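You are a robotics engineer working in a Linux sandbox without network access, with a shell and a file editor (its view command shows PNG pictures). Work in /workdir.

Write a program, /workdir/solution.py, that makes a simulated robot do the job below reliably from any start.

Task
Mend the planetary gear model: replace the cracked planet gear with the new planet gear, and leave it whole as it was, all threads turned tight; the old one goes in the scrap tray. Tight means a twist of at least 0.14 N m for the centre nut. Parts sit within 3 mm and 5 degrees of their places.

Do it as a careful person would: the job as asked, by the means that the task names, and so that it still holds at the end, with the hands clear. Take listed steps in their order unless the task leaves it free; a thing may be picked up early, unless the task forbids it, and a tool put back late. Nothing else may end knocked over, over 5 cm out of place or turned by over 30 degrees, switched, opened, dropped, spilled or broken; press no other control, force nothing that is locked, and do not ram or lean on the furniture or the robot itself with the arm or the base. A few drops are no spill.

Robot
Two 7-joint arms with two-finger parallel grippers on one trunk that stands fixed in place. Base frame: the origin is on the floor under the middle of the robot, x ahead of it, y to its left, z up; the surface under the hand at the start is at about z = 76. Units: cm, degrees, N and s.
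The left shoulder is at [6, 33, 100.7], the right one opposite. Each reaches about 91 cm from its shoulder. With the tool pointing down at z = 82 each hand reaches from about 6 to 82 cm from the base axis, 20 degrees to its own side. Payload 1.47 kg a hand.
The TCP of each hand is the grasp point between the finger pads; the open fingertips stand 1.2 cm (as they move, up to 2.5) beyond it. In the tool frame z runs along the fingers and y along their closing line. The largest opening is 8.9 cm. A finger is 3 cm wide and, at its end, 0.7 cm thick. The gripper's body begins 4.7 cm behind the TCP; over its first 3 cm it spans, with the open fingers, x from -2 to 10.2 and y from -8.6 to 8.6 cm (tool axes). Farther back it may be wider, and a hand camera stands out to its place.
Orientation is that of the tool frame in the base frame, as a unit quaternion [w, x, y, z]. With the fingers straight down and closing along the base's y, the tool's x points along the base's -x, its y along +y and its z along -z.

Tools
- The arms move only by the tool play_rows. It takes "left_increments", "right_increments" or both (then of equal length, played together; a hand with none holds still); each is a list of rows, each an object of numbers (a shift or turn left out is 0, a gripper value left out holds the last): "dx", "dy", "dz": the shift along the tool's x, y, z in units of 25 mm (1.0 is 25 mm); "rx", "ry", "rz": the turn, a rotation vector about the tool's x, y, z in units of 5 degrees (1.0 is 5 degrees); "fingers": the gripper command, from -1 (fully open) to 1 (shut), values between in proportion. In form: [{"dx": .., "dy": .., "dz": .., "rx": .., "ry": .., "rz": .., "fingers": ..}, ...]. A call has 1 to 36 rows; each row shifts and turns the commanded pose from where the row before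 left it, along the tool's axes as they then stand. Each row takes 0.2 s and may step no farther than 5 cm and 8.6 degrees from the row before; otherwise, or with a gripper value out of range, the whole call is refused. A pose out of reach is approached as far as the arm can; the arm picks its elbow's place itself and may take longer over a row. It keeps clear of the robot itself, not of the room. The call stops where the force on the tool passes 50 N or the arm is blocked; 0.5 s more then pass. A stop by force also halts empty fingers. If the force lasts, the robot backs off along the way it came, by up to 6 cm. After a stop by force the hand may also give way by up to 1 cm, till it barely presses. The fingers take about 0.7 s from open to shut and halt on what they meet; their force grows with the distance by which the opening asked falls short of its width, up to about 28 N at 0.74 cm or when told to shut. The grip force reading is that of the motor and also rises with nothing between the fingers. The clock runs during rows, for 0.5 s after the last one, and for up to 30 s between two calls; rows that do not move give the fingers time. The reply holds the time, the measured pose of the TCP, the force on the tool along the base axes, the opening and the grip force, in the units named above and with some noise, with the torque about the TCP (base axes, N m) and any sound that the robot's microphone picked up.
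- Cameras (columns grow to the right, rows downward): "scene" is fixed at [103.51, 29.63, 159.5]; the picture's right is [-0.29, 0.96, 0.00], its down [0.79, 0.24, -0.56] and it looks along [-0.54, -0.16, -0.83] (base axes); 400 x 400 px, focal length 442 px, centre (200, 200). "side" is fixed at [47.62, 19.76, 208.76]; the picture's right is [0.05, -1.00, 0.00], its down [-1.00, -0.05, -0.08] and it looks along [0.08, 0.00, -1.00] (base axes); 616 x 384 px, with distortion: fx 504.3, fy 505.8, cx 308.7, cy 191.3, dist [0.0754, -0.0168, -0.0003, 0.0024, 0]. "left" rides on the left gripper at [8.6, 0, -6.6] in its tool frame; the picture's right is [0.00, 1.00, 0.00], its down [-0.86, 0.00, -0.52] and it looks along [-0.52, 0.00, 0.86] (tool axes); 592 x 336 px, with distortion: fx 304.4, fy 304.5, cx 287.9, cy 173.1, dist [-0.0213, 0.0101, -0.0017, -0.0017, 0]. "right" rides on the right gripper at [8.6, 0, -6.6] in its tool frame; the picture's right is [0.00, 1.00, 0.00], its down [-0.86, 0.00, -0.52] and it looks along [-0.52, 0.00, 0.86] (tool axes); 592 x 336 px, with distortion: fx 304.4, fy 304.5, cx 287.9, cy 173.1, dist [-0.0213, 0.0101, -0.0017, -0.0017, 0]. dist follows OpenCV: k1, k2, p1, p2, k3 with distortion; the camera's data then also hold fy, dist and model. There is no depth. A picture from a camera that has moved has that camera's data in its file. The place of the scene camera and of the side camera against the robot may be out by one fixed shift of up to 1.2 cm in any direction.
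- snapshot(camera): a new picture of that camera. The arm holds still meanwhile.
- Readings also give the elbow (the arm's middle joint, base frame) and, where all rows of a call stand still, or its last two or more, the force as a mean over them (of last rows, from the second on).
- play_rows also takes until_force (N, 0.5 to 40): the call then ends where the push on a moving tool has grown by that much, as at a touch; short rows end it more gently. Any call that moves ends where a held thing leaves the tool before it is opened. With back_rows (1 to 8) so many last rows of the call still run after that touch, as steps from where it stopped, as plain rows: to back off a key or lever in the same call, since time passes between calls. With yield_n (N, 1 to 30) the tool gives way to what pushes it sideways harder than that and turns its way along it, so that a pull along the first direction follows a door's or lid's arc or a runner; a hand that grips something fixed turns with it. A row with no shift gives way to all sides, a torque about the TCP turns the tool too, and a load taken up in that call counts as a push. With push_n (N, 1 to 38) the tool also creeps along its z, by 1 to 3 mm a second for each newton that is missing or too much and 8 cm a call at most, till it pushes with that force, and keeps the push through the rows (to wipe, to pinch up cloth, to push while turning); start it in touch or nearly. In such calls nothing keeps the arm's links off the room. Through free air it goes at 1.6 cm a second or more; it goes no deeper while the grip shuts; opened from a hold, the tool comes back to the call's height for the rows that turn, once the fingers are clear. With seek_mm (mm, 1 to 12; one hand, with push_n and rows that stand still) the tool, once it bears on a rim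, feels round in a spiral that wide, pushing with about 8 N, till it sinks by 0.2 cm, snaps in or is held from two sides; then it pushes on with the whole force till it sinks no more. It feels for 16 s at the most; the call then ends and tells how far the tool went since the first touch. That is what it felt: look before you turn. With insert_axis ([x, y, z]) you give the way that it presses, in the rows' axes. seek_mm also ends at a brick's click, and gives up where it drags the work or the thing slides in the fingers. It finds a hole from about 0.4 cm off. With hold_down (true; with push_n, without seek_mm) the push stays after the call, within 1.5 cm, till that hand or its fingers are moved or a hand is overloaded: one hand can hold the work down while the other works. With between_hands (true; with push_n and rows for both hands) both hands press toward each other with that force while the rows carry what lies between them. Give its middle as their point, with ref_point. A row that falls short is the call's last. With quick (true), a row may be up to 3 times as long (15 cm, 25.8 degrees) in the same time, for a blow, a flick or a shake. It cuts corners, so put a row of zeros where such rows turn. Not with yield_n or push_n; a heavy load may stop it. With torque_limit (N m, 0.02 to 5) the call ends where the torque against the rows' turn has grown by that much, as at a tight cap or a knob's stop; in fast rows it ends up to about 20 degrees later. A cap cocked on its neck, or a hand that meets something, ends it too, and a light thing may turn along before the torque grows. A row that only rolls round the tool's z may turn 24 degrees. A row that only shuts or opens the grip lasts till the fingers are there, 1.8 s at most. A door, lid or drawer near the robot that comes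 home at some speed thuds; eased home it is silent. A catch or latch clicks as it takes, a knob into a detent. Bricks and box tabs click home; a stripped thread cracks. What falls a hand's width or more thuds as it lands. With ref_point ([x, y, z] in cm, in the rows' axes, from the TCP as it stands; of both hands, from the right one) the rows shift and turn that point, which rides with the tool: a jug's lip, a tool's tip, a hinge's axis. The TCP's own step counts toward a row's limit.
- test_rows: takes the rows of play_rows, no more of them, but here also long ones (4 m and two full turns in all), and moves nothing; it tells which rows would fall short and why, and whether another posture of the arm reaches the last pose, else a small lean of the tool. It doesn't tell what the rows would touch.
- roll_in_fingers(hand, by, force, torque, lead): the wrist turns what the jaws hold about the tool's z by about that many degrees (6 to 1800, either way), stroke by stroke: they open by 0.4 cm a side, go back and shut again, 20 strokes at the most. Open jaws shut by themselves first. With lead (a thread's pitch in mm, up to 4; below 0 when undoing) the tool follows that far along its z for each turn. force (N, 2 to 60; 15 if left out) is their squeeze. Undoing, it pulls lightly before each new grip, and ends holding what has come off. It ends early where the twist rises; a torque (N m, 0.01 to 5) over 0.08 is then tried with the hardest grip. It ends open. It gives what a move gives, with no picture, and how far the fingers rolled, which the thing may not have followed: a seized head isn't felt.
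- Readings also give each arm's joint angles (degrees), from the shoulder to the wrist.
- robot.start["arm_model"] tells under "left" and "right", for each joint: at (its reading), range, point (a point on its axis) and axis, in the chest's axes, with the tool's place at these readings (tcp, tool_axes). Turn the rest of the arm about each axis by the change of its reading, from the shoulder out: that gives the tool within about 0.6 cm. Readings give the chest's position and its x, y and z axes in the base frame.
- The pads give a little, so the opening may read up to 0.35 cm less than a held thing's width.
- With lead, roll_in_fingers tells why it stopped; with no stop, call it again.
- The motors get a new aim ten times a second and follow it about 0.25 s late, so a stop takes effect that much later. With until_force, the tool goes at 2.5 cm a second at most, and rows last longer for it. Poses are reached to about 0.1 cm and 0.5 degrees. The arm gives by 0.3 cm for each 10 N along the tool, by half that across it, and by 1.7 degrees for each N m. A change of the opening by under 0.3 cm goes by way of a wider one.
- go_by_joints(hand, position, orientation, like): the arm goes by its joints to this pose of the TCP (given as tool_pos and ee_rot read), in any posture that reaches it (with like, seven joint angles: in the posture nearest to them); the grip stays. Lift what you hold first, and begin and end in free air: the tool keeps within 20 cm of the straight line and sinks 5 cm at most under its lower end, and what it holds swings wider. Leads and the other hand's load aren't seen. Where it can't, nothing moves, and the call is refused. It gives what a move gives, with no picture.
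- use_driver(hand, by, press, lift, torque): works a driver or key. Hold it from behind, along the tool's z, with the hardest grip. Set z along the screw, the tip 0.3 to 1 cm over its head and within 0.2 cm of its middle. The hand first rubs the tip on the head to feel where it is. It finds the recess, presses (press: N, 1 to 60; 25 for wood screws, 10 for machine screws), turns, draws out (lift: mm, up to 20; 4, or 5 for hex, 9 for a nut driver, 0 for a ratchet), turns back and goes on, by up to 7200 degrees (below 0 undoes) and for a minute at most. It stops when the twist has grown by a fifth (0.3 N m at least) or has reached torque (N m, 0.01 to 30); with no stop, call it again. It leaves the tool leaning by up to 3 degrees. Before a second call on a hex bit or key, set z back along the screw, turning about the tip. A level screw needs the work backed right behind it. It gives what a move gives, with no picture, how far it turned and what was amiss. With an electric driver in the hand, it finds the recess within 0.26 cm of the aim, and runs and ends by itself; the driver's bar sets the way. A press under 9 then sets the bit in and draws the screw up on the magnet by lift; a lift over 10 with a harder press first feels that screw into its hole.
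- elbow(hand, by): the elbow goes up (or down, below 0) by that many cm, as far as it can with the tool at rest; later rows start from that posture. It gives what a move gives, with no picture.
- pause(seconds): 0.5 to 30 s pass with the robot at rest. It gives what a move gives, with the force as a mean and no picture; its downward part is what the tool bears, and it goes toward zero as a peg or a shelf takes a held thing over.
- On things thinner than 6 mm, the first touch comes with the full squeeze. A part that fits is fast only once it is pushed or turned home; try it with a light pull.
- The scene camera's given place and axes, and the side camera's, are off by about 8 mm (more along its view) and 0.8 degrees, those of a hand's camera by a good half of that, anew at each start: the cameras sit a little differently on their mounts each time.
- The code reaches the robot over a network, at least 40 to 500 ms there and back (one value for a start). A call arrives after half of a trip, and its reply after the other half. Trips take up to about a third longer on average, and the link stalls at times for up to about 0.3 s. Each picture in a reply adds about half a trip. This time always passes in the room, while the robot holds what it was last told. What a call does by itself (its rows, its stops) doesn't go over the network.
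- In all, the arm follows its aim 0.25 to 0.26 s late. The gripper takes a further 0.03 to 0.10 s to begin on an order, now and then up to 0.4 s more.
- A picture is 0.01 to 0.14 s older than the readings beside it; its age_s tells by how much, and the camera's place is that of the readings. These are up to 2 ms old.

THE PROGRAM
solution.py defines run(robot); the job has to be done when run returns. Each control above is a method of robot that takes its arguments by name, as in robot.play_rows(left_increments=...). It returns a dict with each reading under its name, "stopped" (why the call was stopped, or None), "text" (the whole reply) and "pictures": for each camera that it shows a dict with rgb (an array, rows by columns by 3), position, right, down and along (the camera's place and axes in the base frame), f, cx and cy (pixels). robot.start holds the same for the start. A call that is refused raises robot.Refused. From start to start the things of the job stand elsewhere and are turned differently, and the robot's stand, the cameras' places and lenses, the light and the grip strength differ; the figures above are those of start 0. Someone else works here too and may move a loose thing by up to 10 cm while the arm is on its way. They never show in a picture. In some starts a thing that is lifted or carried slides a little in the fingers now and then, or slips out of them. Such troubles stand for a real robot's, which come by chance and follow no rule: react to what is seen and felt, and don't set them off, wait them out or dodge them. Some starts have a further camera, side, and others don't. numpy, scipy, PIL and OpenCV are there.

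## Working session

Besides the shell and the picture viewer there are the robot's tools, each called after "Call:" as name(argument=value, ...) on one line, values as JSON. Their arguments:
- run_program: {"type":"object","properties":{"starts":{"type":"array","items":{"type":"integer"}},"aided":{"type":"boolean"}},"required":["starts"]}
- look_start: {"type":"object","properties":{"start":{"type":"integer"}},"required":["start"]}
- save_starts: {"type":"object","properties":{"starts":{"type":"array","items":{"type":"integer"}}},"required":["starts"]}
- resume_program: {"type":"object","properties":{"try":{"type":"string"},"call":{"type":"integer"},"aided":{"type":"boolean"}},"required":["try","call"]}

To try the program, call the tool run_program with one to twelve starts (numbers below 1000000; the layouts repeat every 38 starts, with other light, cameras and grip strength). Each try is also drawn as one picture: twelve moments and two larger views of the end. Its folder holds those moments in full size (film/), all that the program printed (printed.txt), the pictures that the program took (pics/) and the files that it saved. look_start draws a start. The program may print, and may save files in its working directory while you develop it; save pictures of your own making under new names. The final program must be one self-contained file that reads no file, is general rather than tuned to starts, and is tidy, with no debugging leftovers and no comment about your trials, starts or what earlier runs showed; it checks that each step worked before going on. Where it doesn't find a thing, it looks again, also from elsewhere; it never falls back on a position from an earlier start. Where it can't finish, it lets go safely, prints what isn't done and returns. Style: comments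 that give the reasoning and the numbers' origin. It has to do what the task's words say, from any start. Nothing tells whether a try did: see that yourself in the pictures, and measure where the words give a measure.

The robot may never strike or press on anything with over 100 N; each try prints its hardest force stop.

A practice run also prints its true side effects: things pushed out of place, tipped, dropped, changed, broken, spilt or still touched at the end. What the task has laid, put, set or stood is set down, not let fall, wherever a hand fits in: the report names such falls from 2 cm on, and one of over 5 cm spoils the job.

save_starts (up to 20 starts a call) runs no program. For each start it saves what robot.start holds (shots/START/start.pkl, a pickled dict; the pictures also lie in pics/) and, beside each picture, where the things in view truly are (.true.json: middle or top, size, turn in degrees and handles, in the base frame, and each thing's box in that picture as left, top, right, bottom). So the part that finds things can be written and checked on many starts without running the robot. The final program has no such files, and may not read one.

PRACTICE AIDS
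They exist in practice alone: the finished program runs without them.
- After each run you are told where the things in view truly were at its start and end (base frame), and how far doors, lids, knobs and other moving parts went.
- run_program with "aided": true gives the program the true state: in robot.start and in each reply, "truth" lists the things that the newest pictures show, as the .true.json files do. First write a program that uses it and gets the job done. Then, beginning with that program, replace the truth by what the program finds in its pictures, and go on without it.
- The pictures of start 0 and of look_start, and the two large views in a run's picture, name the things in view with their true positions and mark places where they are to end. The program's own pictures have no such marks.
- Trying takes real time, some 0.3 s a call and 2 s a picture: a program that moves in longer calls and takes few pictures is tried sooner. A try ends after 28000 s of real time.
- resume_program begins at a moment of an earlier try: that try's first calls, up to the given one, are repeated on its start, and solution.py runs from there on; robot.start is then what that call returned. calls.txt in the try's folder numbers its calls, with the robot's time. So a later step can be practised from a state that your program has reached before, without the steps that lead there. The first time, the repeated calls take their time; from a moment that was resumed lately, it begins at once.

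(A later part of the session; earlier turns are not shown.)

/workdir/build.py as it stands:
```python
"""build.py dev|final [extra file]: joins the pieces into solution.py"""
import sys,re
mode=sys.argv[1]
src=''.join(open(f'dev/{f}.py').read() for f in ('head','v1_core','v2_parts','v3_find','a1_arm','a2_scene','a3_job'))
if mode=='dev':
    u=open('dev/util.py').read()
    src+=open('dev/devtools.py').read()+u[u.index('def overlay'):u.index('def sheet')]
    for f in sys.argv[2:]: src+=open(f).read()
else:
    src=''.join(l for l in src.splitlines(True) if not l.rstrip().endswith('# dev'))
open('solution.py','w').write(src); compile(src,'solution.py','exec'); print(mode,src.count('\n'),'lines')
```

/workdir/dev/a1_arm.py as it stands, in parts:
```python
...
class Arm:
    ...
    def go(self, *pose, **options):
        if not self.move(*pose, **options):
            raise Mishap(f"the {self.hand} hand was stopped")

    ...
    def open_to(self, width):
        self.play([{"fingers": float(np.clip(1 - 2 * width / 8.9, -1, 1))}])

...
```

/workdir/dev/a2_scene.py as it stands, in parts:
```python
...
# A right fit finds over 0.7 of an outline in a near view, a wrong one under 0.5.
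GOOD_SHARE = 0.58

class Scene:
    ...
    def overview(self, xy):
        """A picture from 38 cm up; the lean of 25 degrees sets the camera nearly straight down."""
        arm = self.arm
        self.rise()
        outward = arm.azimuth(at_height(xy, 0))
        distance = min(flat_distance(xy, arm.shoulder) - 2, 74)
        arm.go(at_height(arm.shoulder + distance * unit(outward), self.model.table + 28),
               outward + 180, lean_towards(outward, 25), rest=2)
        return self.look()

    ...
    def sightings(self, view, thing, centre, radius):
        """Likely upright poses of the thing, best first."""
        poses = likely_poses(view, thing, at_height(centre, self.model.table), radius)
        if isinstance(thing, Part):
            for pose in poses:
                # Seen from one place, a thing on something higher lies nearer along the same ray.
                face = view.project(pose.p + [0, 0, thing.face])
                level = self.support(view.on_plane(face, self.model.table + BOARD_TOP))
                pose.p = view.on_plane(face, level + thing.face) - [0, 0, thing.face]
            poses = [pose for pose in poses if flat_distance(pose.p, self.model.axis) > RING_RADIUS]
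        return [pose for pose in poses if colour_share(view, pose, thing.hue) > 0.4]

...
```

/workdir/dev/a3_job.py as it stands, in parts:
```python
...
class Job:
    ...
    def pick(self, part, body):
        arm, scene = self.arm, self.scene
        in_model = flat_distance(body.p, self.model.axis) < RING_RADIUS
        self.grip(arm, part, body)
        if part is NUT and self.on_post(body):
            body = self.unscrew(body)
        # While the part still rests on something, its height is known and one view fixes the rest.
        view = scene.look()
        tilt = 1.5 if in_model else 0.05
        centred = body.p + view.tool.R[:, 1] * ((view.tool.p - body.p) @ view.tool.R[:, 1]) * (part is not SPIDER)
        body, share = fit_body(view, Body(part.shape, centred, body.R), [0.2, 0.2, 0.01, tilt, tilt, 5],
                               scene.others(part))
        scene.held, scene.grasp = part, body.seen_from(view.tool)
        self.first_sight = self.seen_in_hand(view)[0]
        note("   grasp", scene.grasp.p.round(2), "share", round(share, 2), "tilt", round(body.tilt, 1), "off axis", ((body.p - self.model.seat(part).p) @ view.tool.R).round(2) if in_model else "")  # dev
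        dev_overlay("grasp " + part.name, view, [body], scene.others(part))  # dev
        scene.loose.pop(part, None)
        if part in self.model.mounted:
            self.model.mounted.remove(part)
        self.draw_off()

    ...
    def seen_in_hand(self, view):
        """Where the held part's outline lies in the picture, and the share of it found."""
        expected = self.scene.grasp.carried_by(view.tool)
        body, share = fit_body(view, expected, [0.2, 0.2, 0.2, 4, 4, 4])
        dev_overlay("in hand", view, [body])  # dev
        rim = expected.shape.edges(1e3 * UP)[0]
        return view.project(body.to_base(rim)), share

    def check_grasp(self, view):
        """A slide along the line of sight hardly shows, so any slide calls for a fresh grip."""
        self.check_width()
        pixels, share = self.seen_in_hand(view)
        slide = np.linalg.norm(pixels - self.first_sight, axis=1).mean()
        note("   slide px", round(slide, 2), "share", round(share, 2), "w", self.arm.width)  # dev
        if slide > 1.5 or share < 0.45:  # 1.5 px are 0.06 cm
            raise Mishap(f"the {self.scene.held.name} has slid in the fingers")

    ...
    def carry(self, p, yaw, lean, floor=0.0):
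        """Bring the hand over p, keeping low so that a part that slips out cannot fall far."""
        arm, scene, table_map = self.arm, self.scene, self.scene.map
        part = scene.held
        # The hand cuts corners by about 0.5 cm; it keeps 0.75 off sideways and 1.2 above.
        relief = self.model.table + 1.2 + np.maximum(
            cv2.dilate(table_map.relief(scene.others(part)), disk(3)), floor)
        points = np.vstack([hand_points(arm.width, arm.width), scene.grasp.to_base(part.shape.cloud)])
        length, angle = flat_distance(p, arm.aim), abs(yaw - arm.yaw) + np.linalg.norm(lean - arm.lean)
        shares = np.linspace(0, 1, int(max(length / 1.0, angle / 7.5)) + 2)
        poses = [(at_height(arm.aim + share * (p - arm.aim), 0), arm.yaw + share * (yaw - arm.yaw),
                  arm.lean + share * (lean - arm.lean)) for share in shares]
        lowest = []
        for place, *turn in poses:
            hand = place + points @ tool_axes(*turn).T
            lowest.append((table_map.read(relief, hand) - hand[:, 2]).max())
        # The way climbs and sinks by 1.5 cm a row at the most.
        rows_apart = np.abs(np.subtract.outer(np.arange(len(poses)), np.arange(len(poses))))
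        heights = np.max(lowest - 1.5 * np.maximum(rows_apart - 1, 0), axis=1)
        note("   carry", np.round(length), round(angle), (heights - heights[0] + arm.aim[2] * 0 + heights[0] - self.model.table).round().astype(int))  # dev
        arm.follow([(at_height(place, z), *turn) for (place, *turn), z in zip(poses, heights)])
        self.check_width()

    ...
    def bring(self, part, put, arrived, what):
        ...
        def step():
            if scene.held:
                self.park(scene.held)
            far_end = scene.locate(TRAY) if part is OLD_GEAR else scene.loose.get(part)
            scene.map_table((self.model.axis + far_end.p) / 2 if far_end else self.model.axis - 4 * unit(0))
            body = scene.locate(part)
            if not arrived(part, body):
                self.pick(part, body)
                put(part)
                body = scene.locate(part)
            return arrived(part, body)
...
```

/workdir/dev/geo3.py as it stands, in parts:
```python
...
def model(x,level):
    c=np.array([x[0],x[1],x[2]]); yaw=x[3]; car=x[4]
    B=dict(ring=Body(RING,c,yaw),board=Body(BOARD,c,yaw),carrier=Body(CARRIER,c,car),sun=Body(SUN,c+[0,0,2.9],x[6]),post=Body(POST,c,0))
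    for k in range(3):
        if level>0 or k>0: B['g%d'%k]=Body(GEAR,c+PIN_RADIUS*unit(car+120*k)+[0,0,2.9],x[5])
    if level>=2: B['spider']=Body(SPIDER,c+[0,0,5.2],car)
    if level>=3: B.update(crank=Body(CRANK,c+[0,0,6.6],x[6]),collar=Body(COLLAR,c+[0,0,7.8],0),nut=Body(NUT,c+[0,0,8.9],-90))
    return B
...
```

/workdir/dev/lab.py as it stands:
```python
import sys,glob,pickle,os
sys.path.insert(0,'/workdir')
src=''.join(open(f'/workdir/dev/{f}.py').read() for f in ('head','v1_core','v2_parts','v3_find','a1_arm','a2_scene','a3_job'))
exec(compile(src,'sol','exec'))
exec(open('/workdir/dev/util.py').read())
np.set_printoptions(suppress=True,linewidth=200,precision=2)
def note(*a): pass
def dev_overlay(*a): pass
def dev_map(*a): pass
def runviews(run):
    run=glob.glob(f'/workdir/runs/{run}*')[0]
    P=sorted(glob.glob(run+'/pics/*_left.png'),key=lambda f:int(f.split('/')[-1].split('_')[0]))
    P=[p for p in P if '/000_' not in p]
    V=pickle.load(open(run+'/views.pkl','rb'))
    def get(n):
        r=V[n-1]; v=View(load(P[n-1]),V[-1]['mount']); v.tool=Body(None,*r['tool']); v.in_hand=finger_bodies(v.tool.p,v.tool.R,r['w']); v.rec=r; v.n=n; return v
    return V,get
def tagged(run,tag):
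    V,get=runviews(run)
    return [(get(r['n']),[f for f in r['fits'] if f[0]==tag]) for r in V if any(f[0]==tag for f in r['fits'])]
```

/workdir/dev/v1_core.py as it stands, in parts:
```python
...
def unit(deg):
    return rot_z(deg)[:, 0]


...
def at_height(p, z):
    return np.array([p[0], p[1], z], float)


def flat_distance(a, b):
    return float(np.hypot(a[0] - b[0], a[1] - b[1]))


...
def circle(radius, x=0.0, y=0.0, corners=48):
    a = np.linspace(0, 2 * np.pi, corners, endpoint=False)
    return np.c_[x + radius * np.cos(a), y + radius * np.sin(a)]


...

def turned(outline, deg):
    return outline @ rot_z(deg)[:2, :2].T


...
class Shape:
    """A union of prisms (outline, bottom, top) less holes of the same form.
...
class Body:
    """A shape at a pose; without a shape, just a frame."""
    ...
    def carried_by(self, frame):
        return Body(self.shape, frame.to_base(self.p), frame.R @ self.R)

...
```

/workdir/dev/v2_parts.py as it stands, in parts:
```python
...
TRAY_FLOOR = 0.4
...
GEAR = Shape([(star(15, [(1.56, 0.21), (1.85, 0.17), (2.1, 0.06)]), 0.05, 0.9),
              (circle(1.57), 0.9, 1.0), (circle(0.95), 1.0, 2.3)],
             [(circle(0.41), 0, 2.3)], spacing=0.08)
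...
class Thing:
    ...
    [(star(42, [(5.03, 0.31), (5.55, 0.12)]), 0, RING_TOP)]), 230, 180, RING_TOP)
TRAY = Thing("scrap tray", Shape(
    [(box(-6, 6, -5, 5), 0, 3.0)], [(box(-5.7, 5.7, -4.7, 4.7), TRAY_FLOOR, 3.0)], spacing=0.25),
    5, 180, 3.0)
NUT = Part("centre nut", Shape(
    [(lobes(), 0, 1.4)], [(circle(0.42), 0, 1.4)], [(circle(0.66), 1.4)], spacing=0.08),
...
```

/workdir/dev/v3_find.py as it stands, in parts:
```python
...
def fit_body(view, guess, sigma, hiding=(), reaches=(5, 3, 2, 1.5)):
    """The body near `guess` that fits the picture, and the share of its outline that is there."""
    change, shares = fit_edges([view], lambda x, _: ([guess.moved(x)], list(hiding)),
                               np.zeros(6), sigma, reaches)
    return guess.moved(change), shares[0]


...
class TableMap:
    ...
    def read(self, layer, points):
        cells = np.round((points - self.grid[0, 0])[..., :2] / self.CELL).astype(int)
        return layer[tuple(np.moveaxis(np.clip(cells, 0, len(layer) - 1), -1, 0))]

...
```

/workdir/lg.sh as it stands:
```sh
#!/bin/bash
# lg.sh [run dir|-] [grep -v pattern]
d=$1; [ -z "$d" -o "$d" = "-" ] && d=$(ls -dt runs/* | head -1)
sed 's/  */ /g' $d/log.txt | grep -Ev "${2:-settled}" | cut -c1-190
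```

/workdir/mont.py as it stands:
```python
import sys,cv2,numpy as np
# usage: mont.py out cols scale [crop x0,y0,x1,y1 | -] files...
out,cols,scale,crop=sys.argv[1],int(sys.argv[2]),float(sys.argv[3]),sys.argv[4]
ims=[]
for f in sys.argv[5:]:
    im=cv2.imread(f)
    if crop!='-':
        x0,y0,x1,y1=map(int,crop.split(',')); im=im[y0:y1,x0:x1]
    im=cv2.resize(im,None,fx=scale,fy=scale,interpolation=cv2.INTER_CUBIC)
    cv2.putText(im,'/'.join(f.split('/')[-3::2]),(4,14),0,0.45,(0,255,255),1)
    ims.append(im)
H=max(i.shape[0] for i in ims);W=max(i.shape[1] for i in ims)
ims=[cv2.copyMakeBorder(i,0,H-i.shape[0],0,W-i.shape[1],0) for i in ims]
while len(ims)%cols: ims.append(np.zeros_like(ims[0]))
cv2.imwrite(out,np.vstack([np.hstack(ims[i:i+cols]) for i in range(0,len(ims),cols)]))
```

View /tmp/m.png

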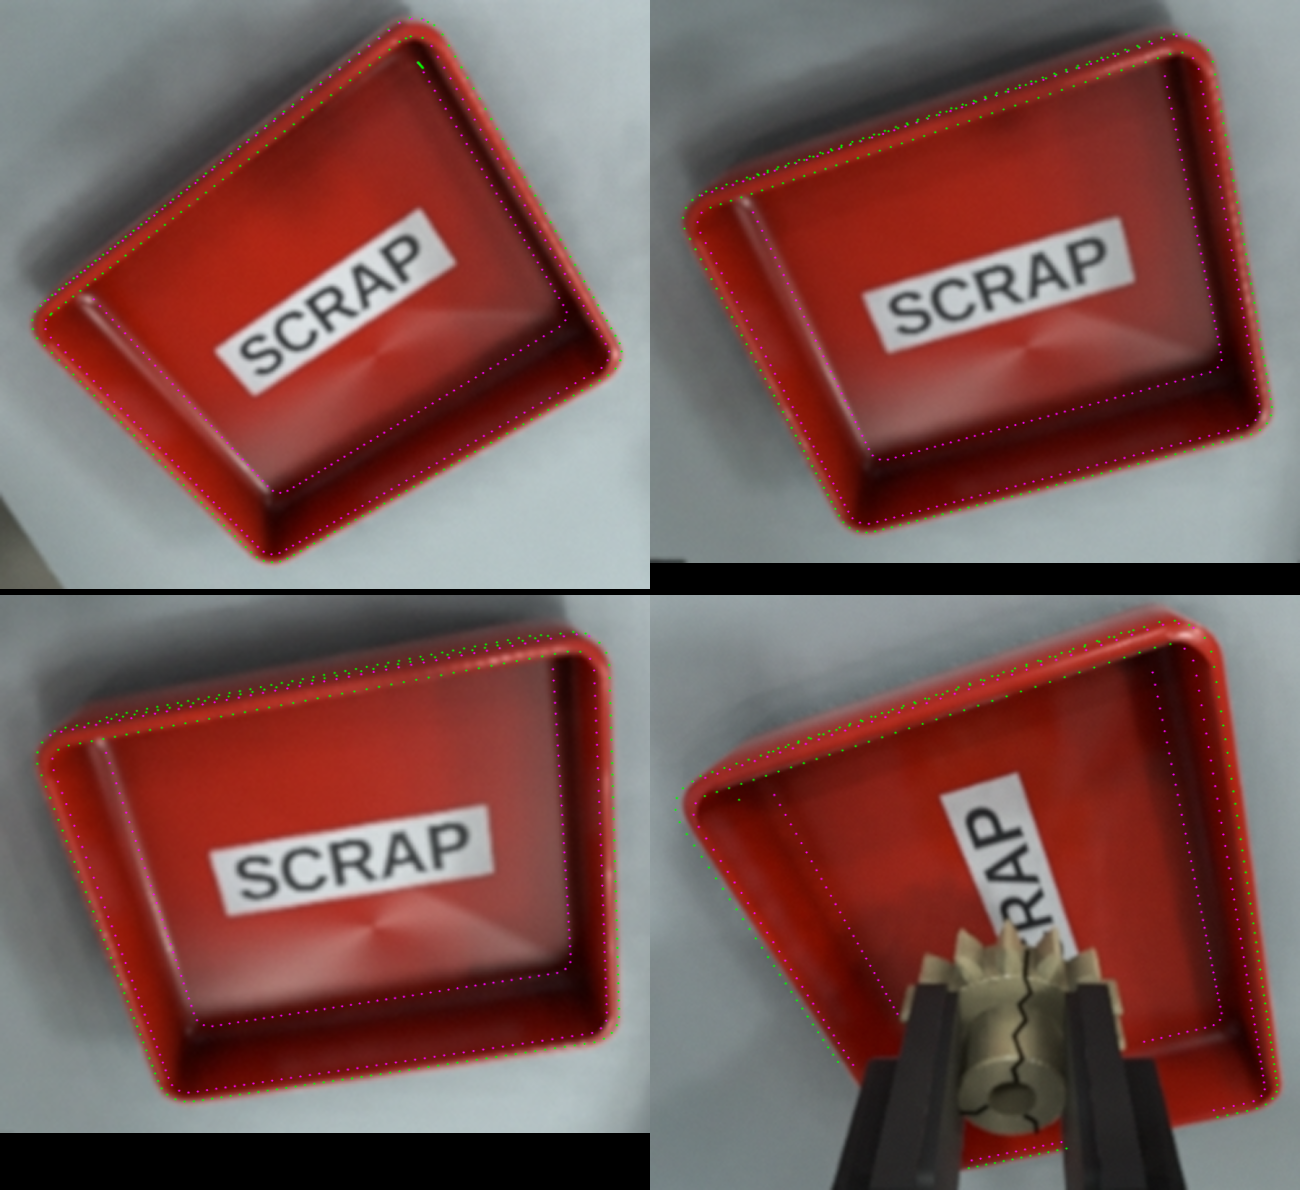

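```bash
cd /workdir && cat > /tmp/t.py <<'E'
exec(open('/workdir/dev/lab.py').read())
def rounded_box(x,y,r):
    return np.vstack([circle(r, sx*(x-r), sy*(y-r), 24)[6*k:6*k+7 if k<3 else 24] for k,(sx,sy) in enumerate([(1,1),(-1,1),(-1,-1),(1,-1)])])
items=tagged('017','scrap tray')
print(len(items))
for o,b0,z0,i,zt in [(5.95,5.95,0.4,5.65,3.0),(5.9,5.9,0.4,5.62,3.0),(5.95,5.75,0.1,5.65,3.0),(5.95,5.8,0.3,5.65,3.0),(5.92,5.7,0.0,5.62,3.0)]:
    shape=Shape([(rounded_box(o,o-1,0.7),2.8,zt),(rounded_box(b0,b0-1,0.6),z0,2.8)] if b0<o else [(rounded_box(o,o-1,0.7),z0,zt)],[(rounded_box(i,i-1,0.45),0.4,zt)],spacing=0.25)
    S=[];P=[]
    for v,f in items[:16]:
        hid=[]
        if v.rec['held']: hid=[Body(GEAR,[-0.1,-0.1,3.7],np.diag([-1,1,-1.])).carried_by(v.tool)]
        b=Body(shape,[63.45,37.25,75.97],107.8)
        b2,s=fit_body(v,b,[.5,.5,.01,.01,.01,3],hid); S.append(s);P.append(b2.p)
    print(o,b0,z0,i,np.round(S,2),np.std(P,0)[:2].round(2))
E
python /tmp/t.py; ./lg.sh - "settled|sighting|pose cost|stroke|look|confirm scrap" | sed -n 64,100p
```

```text
33
5.95 5.95 0.4 5.65 [0.7  0.66 0.63 0.62 0.64 0.51 0.58 0.63 0.67 0.68 0.68 0.66 0.62 0.59 0.77 0.68] [0.03 0.03]
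5.9 5.9 0.4 5.62 [0.67 0.64 0.56 0.64 0.55 0.72 0.67 0.57 0.83 0.67 0.67 0.57 0.64 0.62 0.78 0.67] [0.04 0.04]
5.95 5.75 0.1 5.65 [0.95 0.64 0.53 0.6  0.6  0.44 0.86 0.61 0.51 0.78 0.71 0.62 0.6  0.6  0.59 0.83] [0.03 0.03]
5.95 5.8 0.3 5.65 [0.93 0.63 0.58 0.58 0.59 0.41 0.8  0.6  0.46 0.71 0.7  0.62 0.59 0.59 0.55 0.74] [0.03 0.03]
5.92 5.7 0.0 5.62 [0.99 0.69 0.66 0.62 0.65 0.61 0.86 0.67 0.62 0.89 0.89 0.71 0.64 0.63 0.64 0.89] [0.04 0.04]
MISHAP scrapping the cracked gear the left hand was stopped
 confirm cracked planet gear [70.44 21.92 75.93] 1.9 tilt 0.0 share 0.68 colour 1.0
grip cracked planet gear [70.53 21.94 79.66] 167 [-0. -0.] w 1.91 F [ 0.1 -0.3 -0.2]
 grasp [-0.13 -0.09 3.75] share 0.55 tilt 0.0 off axis 
 carry 17.0 1 [12 12 12 12 12 12 10 9 8 8 8 8 8 8 8 8 8 8]
MISHAP scrapping the cracked gear the scrap tray is not where it was
 carry 37.0 0 [ 5 6 8 8 8 8 8 8 8 8 8 7 7 7 8 9 9 9 9 9 9 9 9 9 9 10 12 12 12 12 12 12 12 12 11 9 8 6]
 touch -0.02
 confirm cracked planet gear [41.9 7.16 75.93] 1.1 tilt 0.0 share 0.73 colour 1.0
grip cracked planet gear [41.88 7.17 79.7 ] 166 [-0. -0.] w 0.01 F [0.5 0. 0.3]
MISHAP scrapping the cracked gear the fingers missed the cracked planet gear
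 confirm cracked planet gear [41.39 14.29 75.93] 0.8 tilt 0.0 share 0.79 colour 1.0
grip cracked planet gear [41.42 14.33 79.69] 166 [-0. -0.] w 1.88 F [-0.5 -0.2 1. ]
 grasp [-0. -0.1 3.72] share 0.51 tilt 0.0 off axis 
 carry 32.0 1 [12 12 12 12 12 12 12 12 12 12 12 10 9 8 8 8 8 8 8 8 8 8 8 8 8 8 8 8 8 8 8 8 8]
MISHAP scrapping the cracked gear the scrap tray is not where it was
 carry 16.0 0 [5 5 7 8 8 8 8 8 8 8 8 6 5 5 5 5 5 5]
 touch 0.0
 confirm cracked planet gear [70.26 22.48 75.93] 0.7 tilt 0.0 share 0.75 colour 1.0
grip cracked planet gear [70.24 22.49 79.71] 181 [ 0. -0.] w 1.88 F [ 0.4 -0.3 -0.5]
 grasp [-0. -0.08 3.79] share 0.51 tilt 0.0 off axis 
 carry 16.0 0 [8 8 8 8 8 8 8 8 8 8 8 8 8 8 8 8 8 8]
MISHAP scrapping the cracked gear the scrap tray is not where it was
 carry 17.0 0 [5 6 8 8 8 8 8 8 8 8 7 5 5 5 5 5 5 5]
 touch -0.03
 confirm cracked planet gear [70.65 21.79 75.93] 1.1 tilt 0.0 share 0.73 colour 1.0
grip cracked planet gear [70.66 21.88 79.7 ] 166 [-0. -0.] w 1.88 F [0.3 0. 0. ]
 grasp [-0.04 -0.09 3.78] share 0.59 tilt 0.0 off axis 
 carry 17.0 0 [8 8 8 8 8 8 8 8 8 8 8 8 8 8 8 8 8 8]
MISHAP scrapping the cracked gear the scrap tray is not where it was
 carry 17.0 0 [5 6 8 8 8 8 8 8 8 8 7 5 5 5 5 5 5 5]
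 touch -0.0
 confirm cracked planet gear [70.57 21.82 75.93] 0.5 tilt 0.0 share 0.78 colour 1.0
grip cracked planet gear [70.57 21.83 79.71] 180 [ 0. -0.] w 1.87 F [-0.5 -0.3 0.2]
 grasp [ 0.01 -0.08 3.79] share 0.52 tilt 0.0 off axis 
 carry 17.0 1 [8 8 8 8 8 8 8 8 8 8 8 8 8 8 8 8 8 8]
MISHAP scrapping the cracked gear the scrap tray is not where it was
```

```bash
cd /workdir && grep -B4 -A3 STOP runs/017*/log.txt | sed 's/  */ /g' | cut -c1-230; d=$(ls -dt runs/* | head -1); python mont.py /tmp/m.png 3 0.9 - $(ls $d/o*grasp*.jpg | sed -n '1,6p')
```

```text
 look 50 t 484.2 [70.5 21.9 79.7] yaw 167 lean [-0. -0.] w 1.87
 grasp [-0.05 -0.09 3.79] share 0.5 tilt 0.0 off axis 
 pose cost 1
 carry 17.0 1 [8 8 8 8 8 8 8 8 8 8 8 8 8 8 8 8 8 8]
 STOP 487.1 stopped in row 8 (left hand): the held thing left the tool; the commanded pose is now the measured one [] [68.83 25.93 83.98] w 0.0
MISHAP scrapping the cracked gear the left hand was stopped
 look 51 t 492.9 [63.6 37.1 90.9] yaw 167 lean [0. 0.] w 3.99
 confirm scrap tray [63.63 37.32 75.93] 107.3 tilt 0.0 share 0.57 colour 0.86
```

View /tmp/m.png

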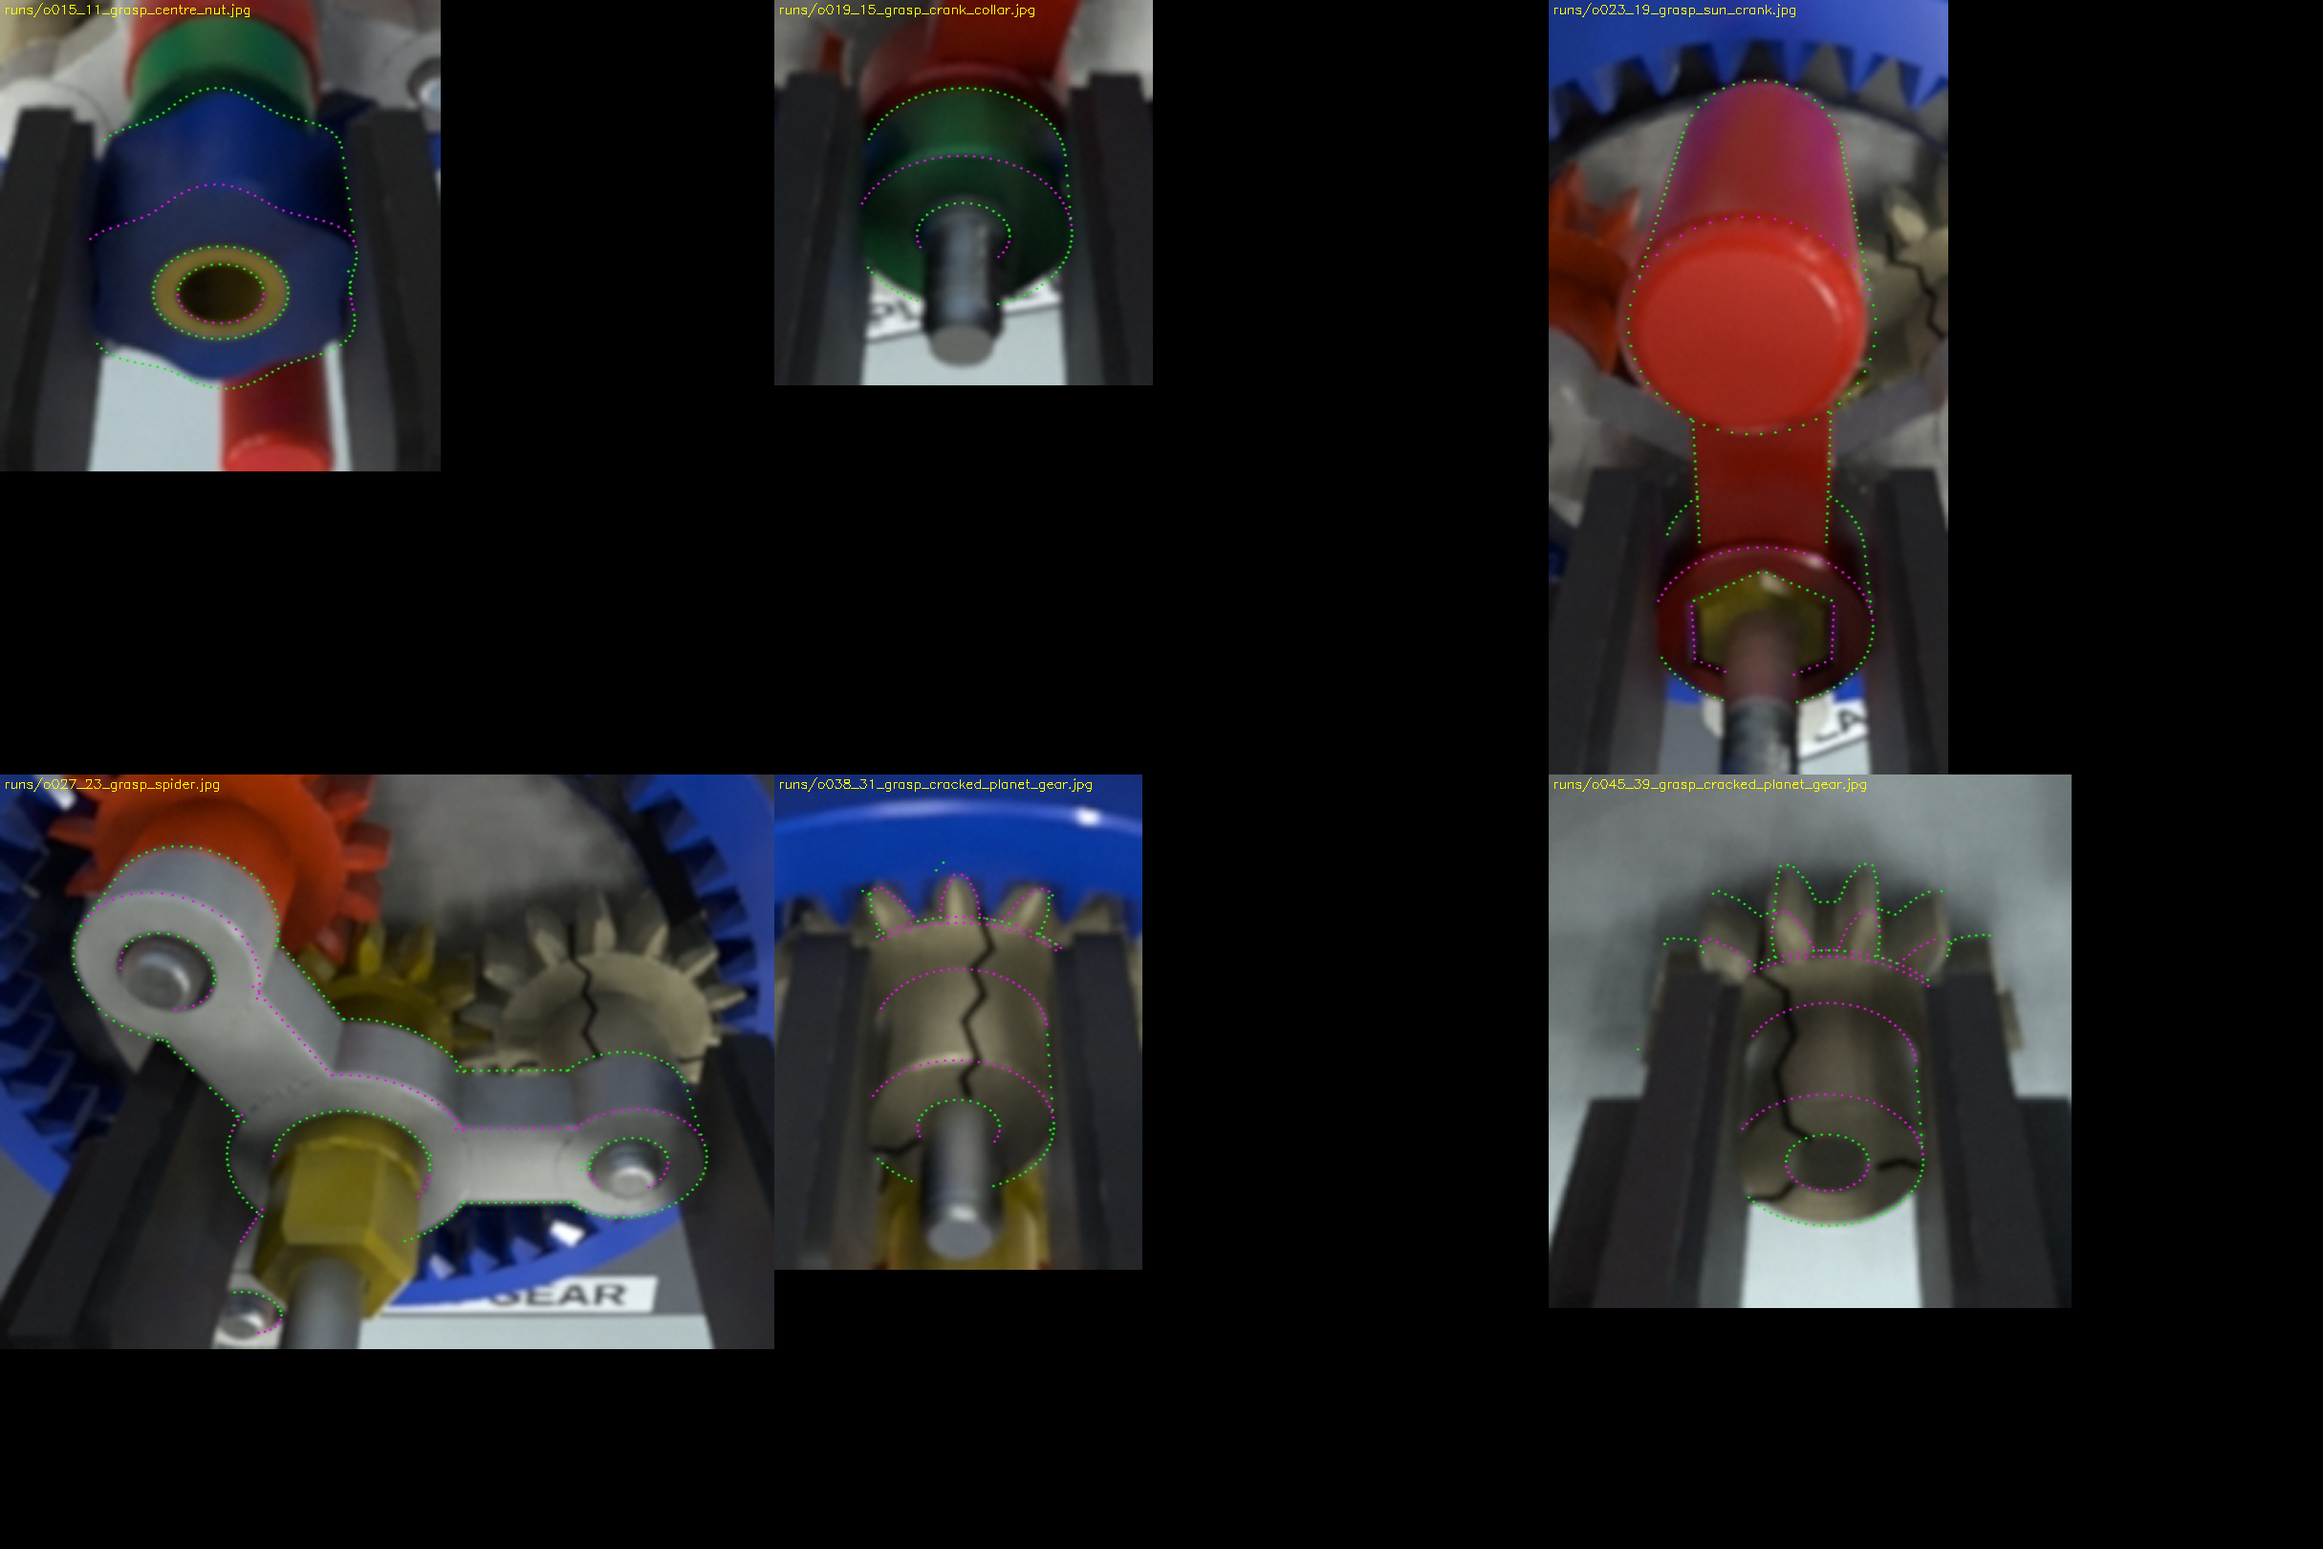

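```bash
cd /workdir && cat > ed.py <<'E'
def sub(path, old, new, count=1):
    path='/workdir/dev/'+path+'.py'
    s=open(path).read(); assert s.count(old)>=1, (path, old[:60]); open(path,'w').write(s.replace(old,new,count))
def between(path, a, b, new):
    path='/workdir/dev/'+path+'.py'
    s=open(path).read(); i=s.index(a); j=s.index(b,i) if b else len(s); open(path,'w').write(s[:i]+new+s[j:])
E
python - <<'E'
from ed import *
sub('v1_core','''def turned(outline''','''def rounded_box(x, y, radius):
    corner = circle(radius, corners=24)
    return corner + np.sign(turned(corner, 1)) * [x - radius, y - radius]


def turned(outline''')
between('v2_parts','TRAY = Thing','NUT = Part','''TRAY = Thing("scrap tray", Shape(
    [(rounded_box(5.92, 4.92, 0.7), 2.8, 3.0), (rounded_box(5.7, 4.7, 0.6), 0, 2.8)],
    [(rounded_box(5.62, 4.62, 0.45), TRAY_FLOOR, 3.0)], spacing=0.25), 5, 180, 3.0)
''')
sub('a2_scene','GOOD_SHARE = 0.58','GOOD_SHARE = 0.48')
sub('a2_scene','''        distance = min(flat_distance(xy, arm.shoulder) - 2, 74)
        arm.go(at_height(arm.shoulder + distance * unit(outward), self.model.table + 28),''','''        distance = min(flat_distance(xy, arm.shoulder), 72)
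        arm.open_to(8.9)
        arm.go(at_height(arm.shoulder + distance * unit(outward), self.model.table + 33),''')
sub('a2_scene','from 38 cm up','from 43 cm up')
sub('a3_job','''self.model.axis - 4 * unit(0))''','''self.model.axis)''')
sub('a3_job','self.first_sight = self.seen_in_hand(view)[0]','self.first_sight = self.seen_in_hand(view)')
sub('a3_job','pixels - self.first_sight, axis=1','pixels - self.first_sight[0], axis=1')
sub('a3_job','share < 0.45:  #','share < 0.6 * self.first_sight[1]:  #')
sub('a3_job','(heights - heights[0] + arm.aim[2] * 0 + heights[0] - self.model.table).round().astype(int))','(heights - self.model.table).round().astype(int)[::3])')
E
python build.py dev
```

```text
dev 1611 lines
```

Call:
run_program(starts=[0,4])

```text
start 0: the program ran to its end; ended at 337 s after 190 calls; force stops 0; side effects: planet spider is still touched; picture: runs/018_start0/film.png
truly, at the start (base frame, cm): planet carrier middle [61.8, 16.0, 80.3], turned -90.0 degrees; sun gear middle [61.8, 16.0, 81.3], turned -90.0 degrees; planet gear middle [60.1, -5.0, 77.2], turned 108.0 degrees; planet gear middle [64.7, 17.7, 80.0], turned -42.0 degrees; planet gear middle [58.9, 17.7, 80.1], turned 174.0 degrees; three-armed spider middle [61.8, 15.1, 81.7], turned -90.0 degrees; sun crank middle [63.8, 14.8, 84.2], turned -30.0 degrees; crank collar middle [61.8, 16.0, 84.3], turned -90.0 degrees; centre nut middle [61.8, 16.0, 85.6], turned -90.0 degrees; cracked planet gear middle [61.8, 12.6, 80.0], turned 102.0 degrees; scrap tray top [75.2, 37.6, 76.4], turned -65.0 degrees; dust cloth middle [51.2, -30.2, 76.1]; planetary gear board middle [61.0, 16.0, 81.0], turned -90.0 degrees
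truly, at the end (base frame, cm): planet carrier middle [61.8, 16.0, 80.3], turned -90.0 degrees; sun gear middle [61.8, 16.0, 81.3], turned -90.0 degrees; planet gear middle [60.1, -5.0, 77.2], turned 108.0 degrees; planet gear middle [64.7, 17.6, 80.1], turned -41.0 degrees; planet gear middle [58.9, 17.7, 80.1], turned 174.0 degrees; three-armed spider middle [61.8, 15.1, 84.6], turned -90.0 degrees; sun crank middle [53.2, -10.5, 77.7], turned -31.0 degrees; crank collar middle [47.0, 14.2, 76.5], turned -91.0 degrees; centre nut middle [63.7, 1.1, 76.7], turned 86.0 degrees; cracked planet gear middle [61.8, 12.6, 80.1], turned 102.0 degrees; scrap tray top [75.2, 37.6, 76.4], turned -65.0 degrees; planetary gear board middle [61.0, 16.0, 81.0], turned -90.0 degrees; scrap tray middle [75.2, 37.6, 77.5], turned -65.0 degrees; dust cloth middle [51.2, -30.2, 76.1]; cam model middle [98.8, -2.0, 91.0], turned -90.0 degrees
truly, parts that move: cam crank turns from 0 (shut) to 360 (open) degrees: -0 at the start, -0 to -0 on the way, -0 at the end
Not done: there is no room on the table for the spider.

start 4: the program ran to its end; ended at 318 s after 172 calls; force stops 0; side effects: planet crank is still touched; picture: runs/018_start4/film.png
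truly, at the start (base frame, cm): planet carrier middle [66.8, 21.0, 80.3], turned -90.0 degrees; sun gear middle [66.8, 21.0, 81.3], turned -90.0 degrees; planet gear middle [55.9, 2.6, 77.2], turned -27.0 degrees; planet gear middle [69.7, 22.7, 80.0], turned -42.0 degrees; planet gear middle [63.9, 22.7, 80.1], turned 174.0 degrees; three-armed spider middle [66.8, 20.1, 81.7], turned -90.0 degrees; sun crank middle [68.8, 19.8, 84.2], turned -30.0 degrees; crank collar middle [66.8, 21.0, 84.3], turned -90.0 degrees; centre nut middle [66.8, 21.0, 85.6], turned -90.0 degrees; cracked planet gear middle [66.8, 17.6, 80.0], turned 102.0 degrees; scrap tray top [66.9, 44.0, 76.4], turned -120.0 degrees; dust cloth middle [56.2, -25.2, 76.1]
truly, at the end (base frame, cm): planet carrier middle [66.7, 20.9, 80.3], turned -90.0 degrees; sun gear middle [66.7, 20.9, 81.3], turned -90.0 degrees; planet gear middle [55.9, 2.6, 77.2], turned -27.0 degrees; planet gear middle [69.6, 22.6, 80.0], turned -42.0 degrees; planet gear middle [63.7, 22.5, 80.1], turned 174.0 degrees; three-armed spider middle [66.7, 20.1, 81.7], turned -90.0 degrees; sun crank middle [68.7, 19.6, 88.2], turned -30.0 degrees; crank collar middle [52.2, 17.7, 76.5], turned -90.0 degrees; centre nut middle [65.7, 4.9, 76.7], turned 115.0 degrees; cracked planet gear middle [66.7, 17.5, 80.0], turned 103.0 degrees; scrap tray top [66.9, 44.0, 76.4], turned -120.0 degrees; planetary gear board middle [65.9, 20.9, 81.0], turned -90.0 degrees; scrap tray middle [66.9, 44.0, 77.5], turned -120.0 degrees; dust cloth middle [56.2, -25.2, 76.1]; cam model middle [103.8, 3.0, 91.0], turned -90.0 degrees
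Not done: there is no room on the table for the sun crank.
```

```bash
cd /workdir && python mont.py /tmp/m.png 3 1.0 - $(ls runs/018_start0/map*.png | sed -n '1p;$p') $(ls runs/018_start4/map*.png | sed -n '$p'); for r in 0 4; do ./lg.sh runs/018_start$r "settled|sighting|pose cost|look|model|carry|confirm gear" | head -34; done
```

```text
survey [-0.2 -0.28 -0.09 0.04 -0. -0.18] [ 61.87 15.92 75.92 -89.59 -0.06 -0.14 60.03 57.98] [0.84 0.92 0.69 0.78 0.7 0.71 0.56 0.73 0.9 0.7 0.92 0.66]
orange [0.18 0.63 0.91]
 confirm scrap tray [75.46 37.48 75.92] 115.9 tilt 0.0 share 0.84 colour 0.89
 confirm new planet gear [60.16 -5.09 75.92] 12.2 tilt 0.0 share 0.8 colour 1.0
===== taking the centre nut off t 95.0
 confirm centre nut [61.85 15.93 84.82] -29.0 tilt 0.6 share 0.67 colour 0.82
grip centre nut [61.81 15.97 87.55] 31 [-0. 0.] w 2.62 F [-1.8 1.2 0.6]
stroke 61 323 to go 1958 w 2.83 F [-0.5 1.9 0.3] J7 150.9
stroke 8 323 to go 1658 w 2.86 F [-0.3 0.4 -0.2] J7 151.2
stroke 8 323 to go 1358 w 2.81 F [-0.5 0.6 -0.1] J7 150.8
stroke 8 323 to go 1058 w 2.85 F [-0.2 1.3 -0.8] J7 150.9
stroke 8 323 to go 758 w 2.87 F [-2.3 1.9 0. ] J7 151.2
stroke 8 323 to go 458 w 2.88 F [-2.4 2.3 0.9] J7 151.3
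stroke 8 323 to go 143 w 2.63 F [ 0.3 0.8 -1.8] J7 151.0
 pull False
stroke 23 323 to go -158 w 2.67 F [ 1.1 -1.5 0.2] J7 151.6
 pull True
 grasp [-0.02 -0.05 2.65] share 0.67 tilt 0.6 off axis [ 0.02 0.01 -0.87]
 touch 0.0
 confirm centre nut [63.79 0.99 75.92] 26.8 tilt 0.0 share 0.77 colour 0.78
===== taking the crank collar off t 237.9
 confirm crank collar [61.85 15.93 83.69] -29.2 tilt 0.4 share 0.75 colour 0.94
grip crank collar [61.86 15.92 86.31] 166 [-0. -0.] w 2.19 F [0.2 0.3 1.1]
 grasp [-0.2 -0.04 2.63] share 0.57 tilt 0.3 off axis [-0.06 0.04 0.01]
 touch 0.04
 confirm crank collar [47.05 14.1 75.92] -0.0 tilt 0.0 share 0.85 colour 0.94
===== taking the sun crank off t 273.1
 confirm sun crank [61.84 15.91 82.35] -30.3 tilt 0.6 share 0.68 colour 0.99
grip sun crank [61.82 15.91 85.06] 150 [-0. -0.] w 2.49 F [ 0.1 -0.1 0.2]
 grasp [-0.24 -0.04 2.68] share 0.79 tilt 2.3 off axis [-0.07 0.02 0.13]
 touch -0.01
 confirm sun crank [51.31 -9.47 75.92] -30.2 tilt 0.0 share 0.7 colour 1.0
===== taking the spider off t 311.3
 confirm spider [61.84 15.92 81.1 ] -89.2 tilt 0.4 share 0.91 colour 1.0
survey [-0.32 -0.25 0.21 -0.01 -0.25 0.25] [ 66.81 20.95 75.94 -90.04 0.02 -0.1 60.05 -0.25] [0.85 0.95 0.72 0.8 0.72 0.67 0.56 0.76 0.91 0.67 0.99 0.69]
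orange [0.2 0.65 0.93]
 confirm scrap tray [67.12 43.9 75.94] 60.1 tilt 0.0 share 0.54 colour 0.87
 confirm new planet gear [55.91 2.61 75.94] 20.8 tilt 0.0 share 0.79 colour 1.0
===== taking the centre nut off t 96.8
 confirm centre nut [66.81 20.96 84.87] -87.5 tilt 0.2 share 0.75 colour 0.8
grip centre nut [66.89 21.01 87.63] 32 [-0. 0.] w 2.64 F [-1. 0.2 0.8]
stroke 62 329 to go 1866 w 2.81 F [-2.1 0.9 -1. ] J7 149.9
stroke 14 329 to go 1566 w 2.89 F [-0.6 -0.1 0.3] J7 149.5
stroke 14 329 to go 1266 w 2.87 F [-3.3 2.5 -0.6] J7 149.9
stroke 14 329 to go 966 w 2.83 F [-0.4 -0.1 -0.4] J7 149.4
stroke 14 329 to go 666 w 2.86 F [ 0.3 2.1 -0.2] J7 150.5
stroke 14 329 to go 366 w 2.9 F [-3.6 1. -0.1] J7 150.1
stroke 14 329 to go 51 w 2.68 F [-2.4 3.1 0.5] J7 150.1
 pull False
stroke 29 329 to go -248 w 2.65 F [-0.9 0.4 -0.9] J7 150.3
 pull True
 grasp [ 0.05 -0.06 2.67] share 0.67 tilt 0.1 off axis [-0.06 -0.02 -1.19]
 touch 0.12
 confirm centre nut [65.71 4.88 75.94] 54.9 tilt 0.0 share 0.87 colour 0.82
===== taking the crank collar off t 251.6
 confirm crank collar [66.76 20.85 83.69] -88.0 tilt 0.9 share 0.92 colour 0.92
grip crank collar [66.78 20.86 86.3 ] 167 [-0. -0.] w 2.21 F [ 1.4 -0.3 0.1]
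 grasp [-0.16 -0.05 2.64] share 0.69 tilt 0.7 off axis [-0.08 0.05 0.03]
 touch -0.05
 confirm crank collar [52.17 17.68 75.94] -0.4 tilt 0.0 share 0.88 colour 0.96
===== taking the sun crank off t 291.7
 confirm sun crank [66.68 20.83 82.47] -30.2 tilt 2.1 share 0.79 colour 0.98
grip sun crank [66.62 20.87 85.19] 150 [-0. -0.] w 2.46 F [0.1 0.1 0.1]
 grasp [-0.03 -0.05 2.72] share 0.82 tilt 2.8 off axis [-0.02 0.05 0.04]
END t 318.3 cpu 51 pictures 23
```

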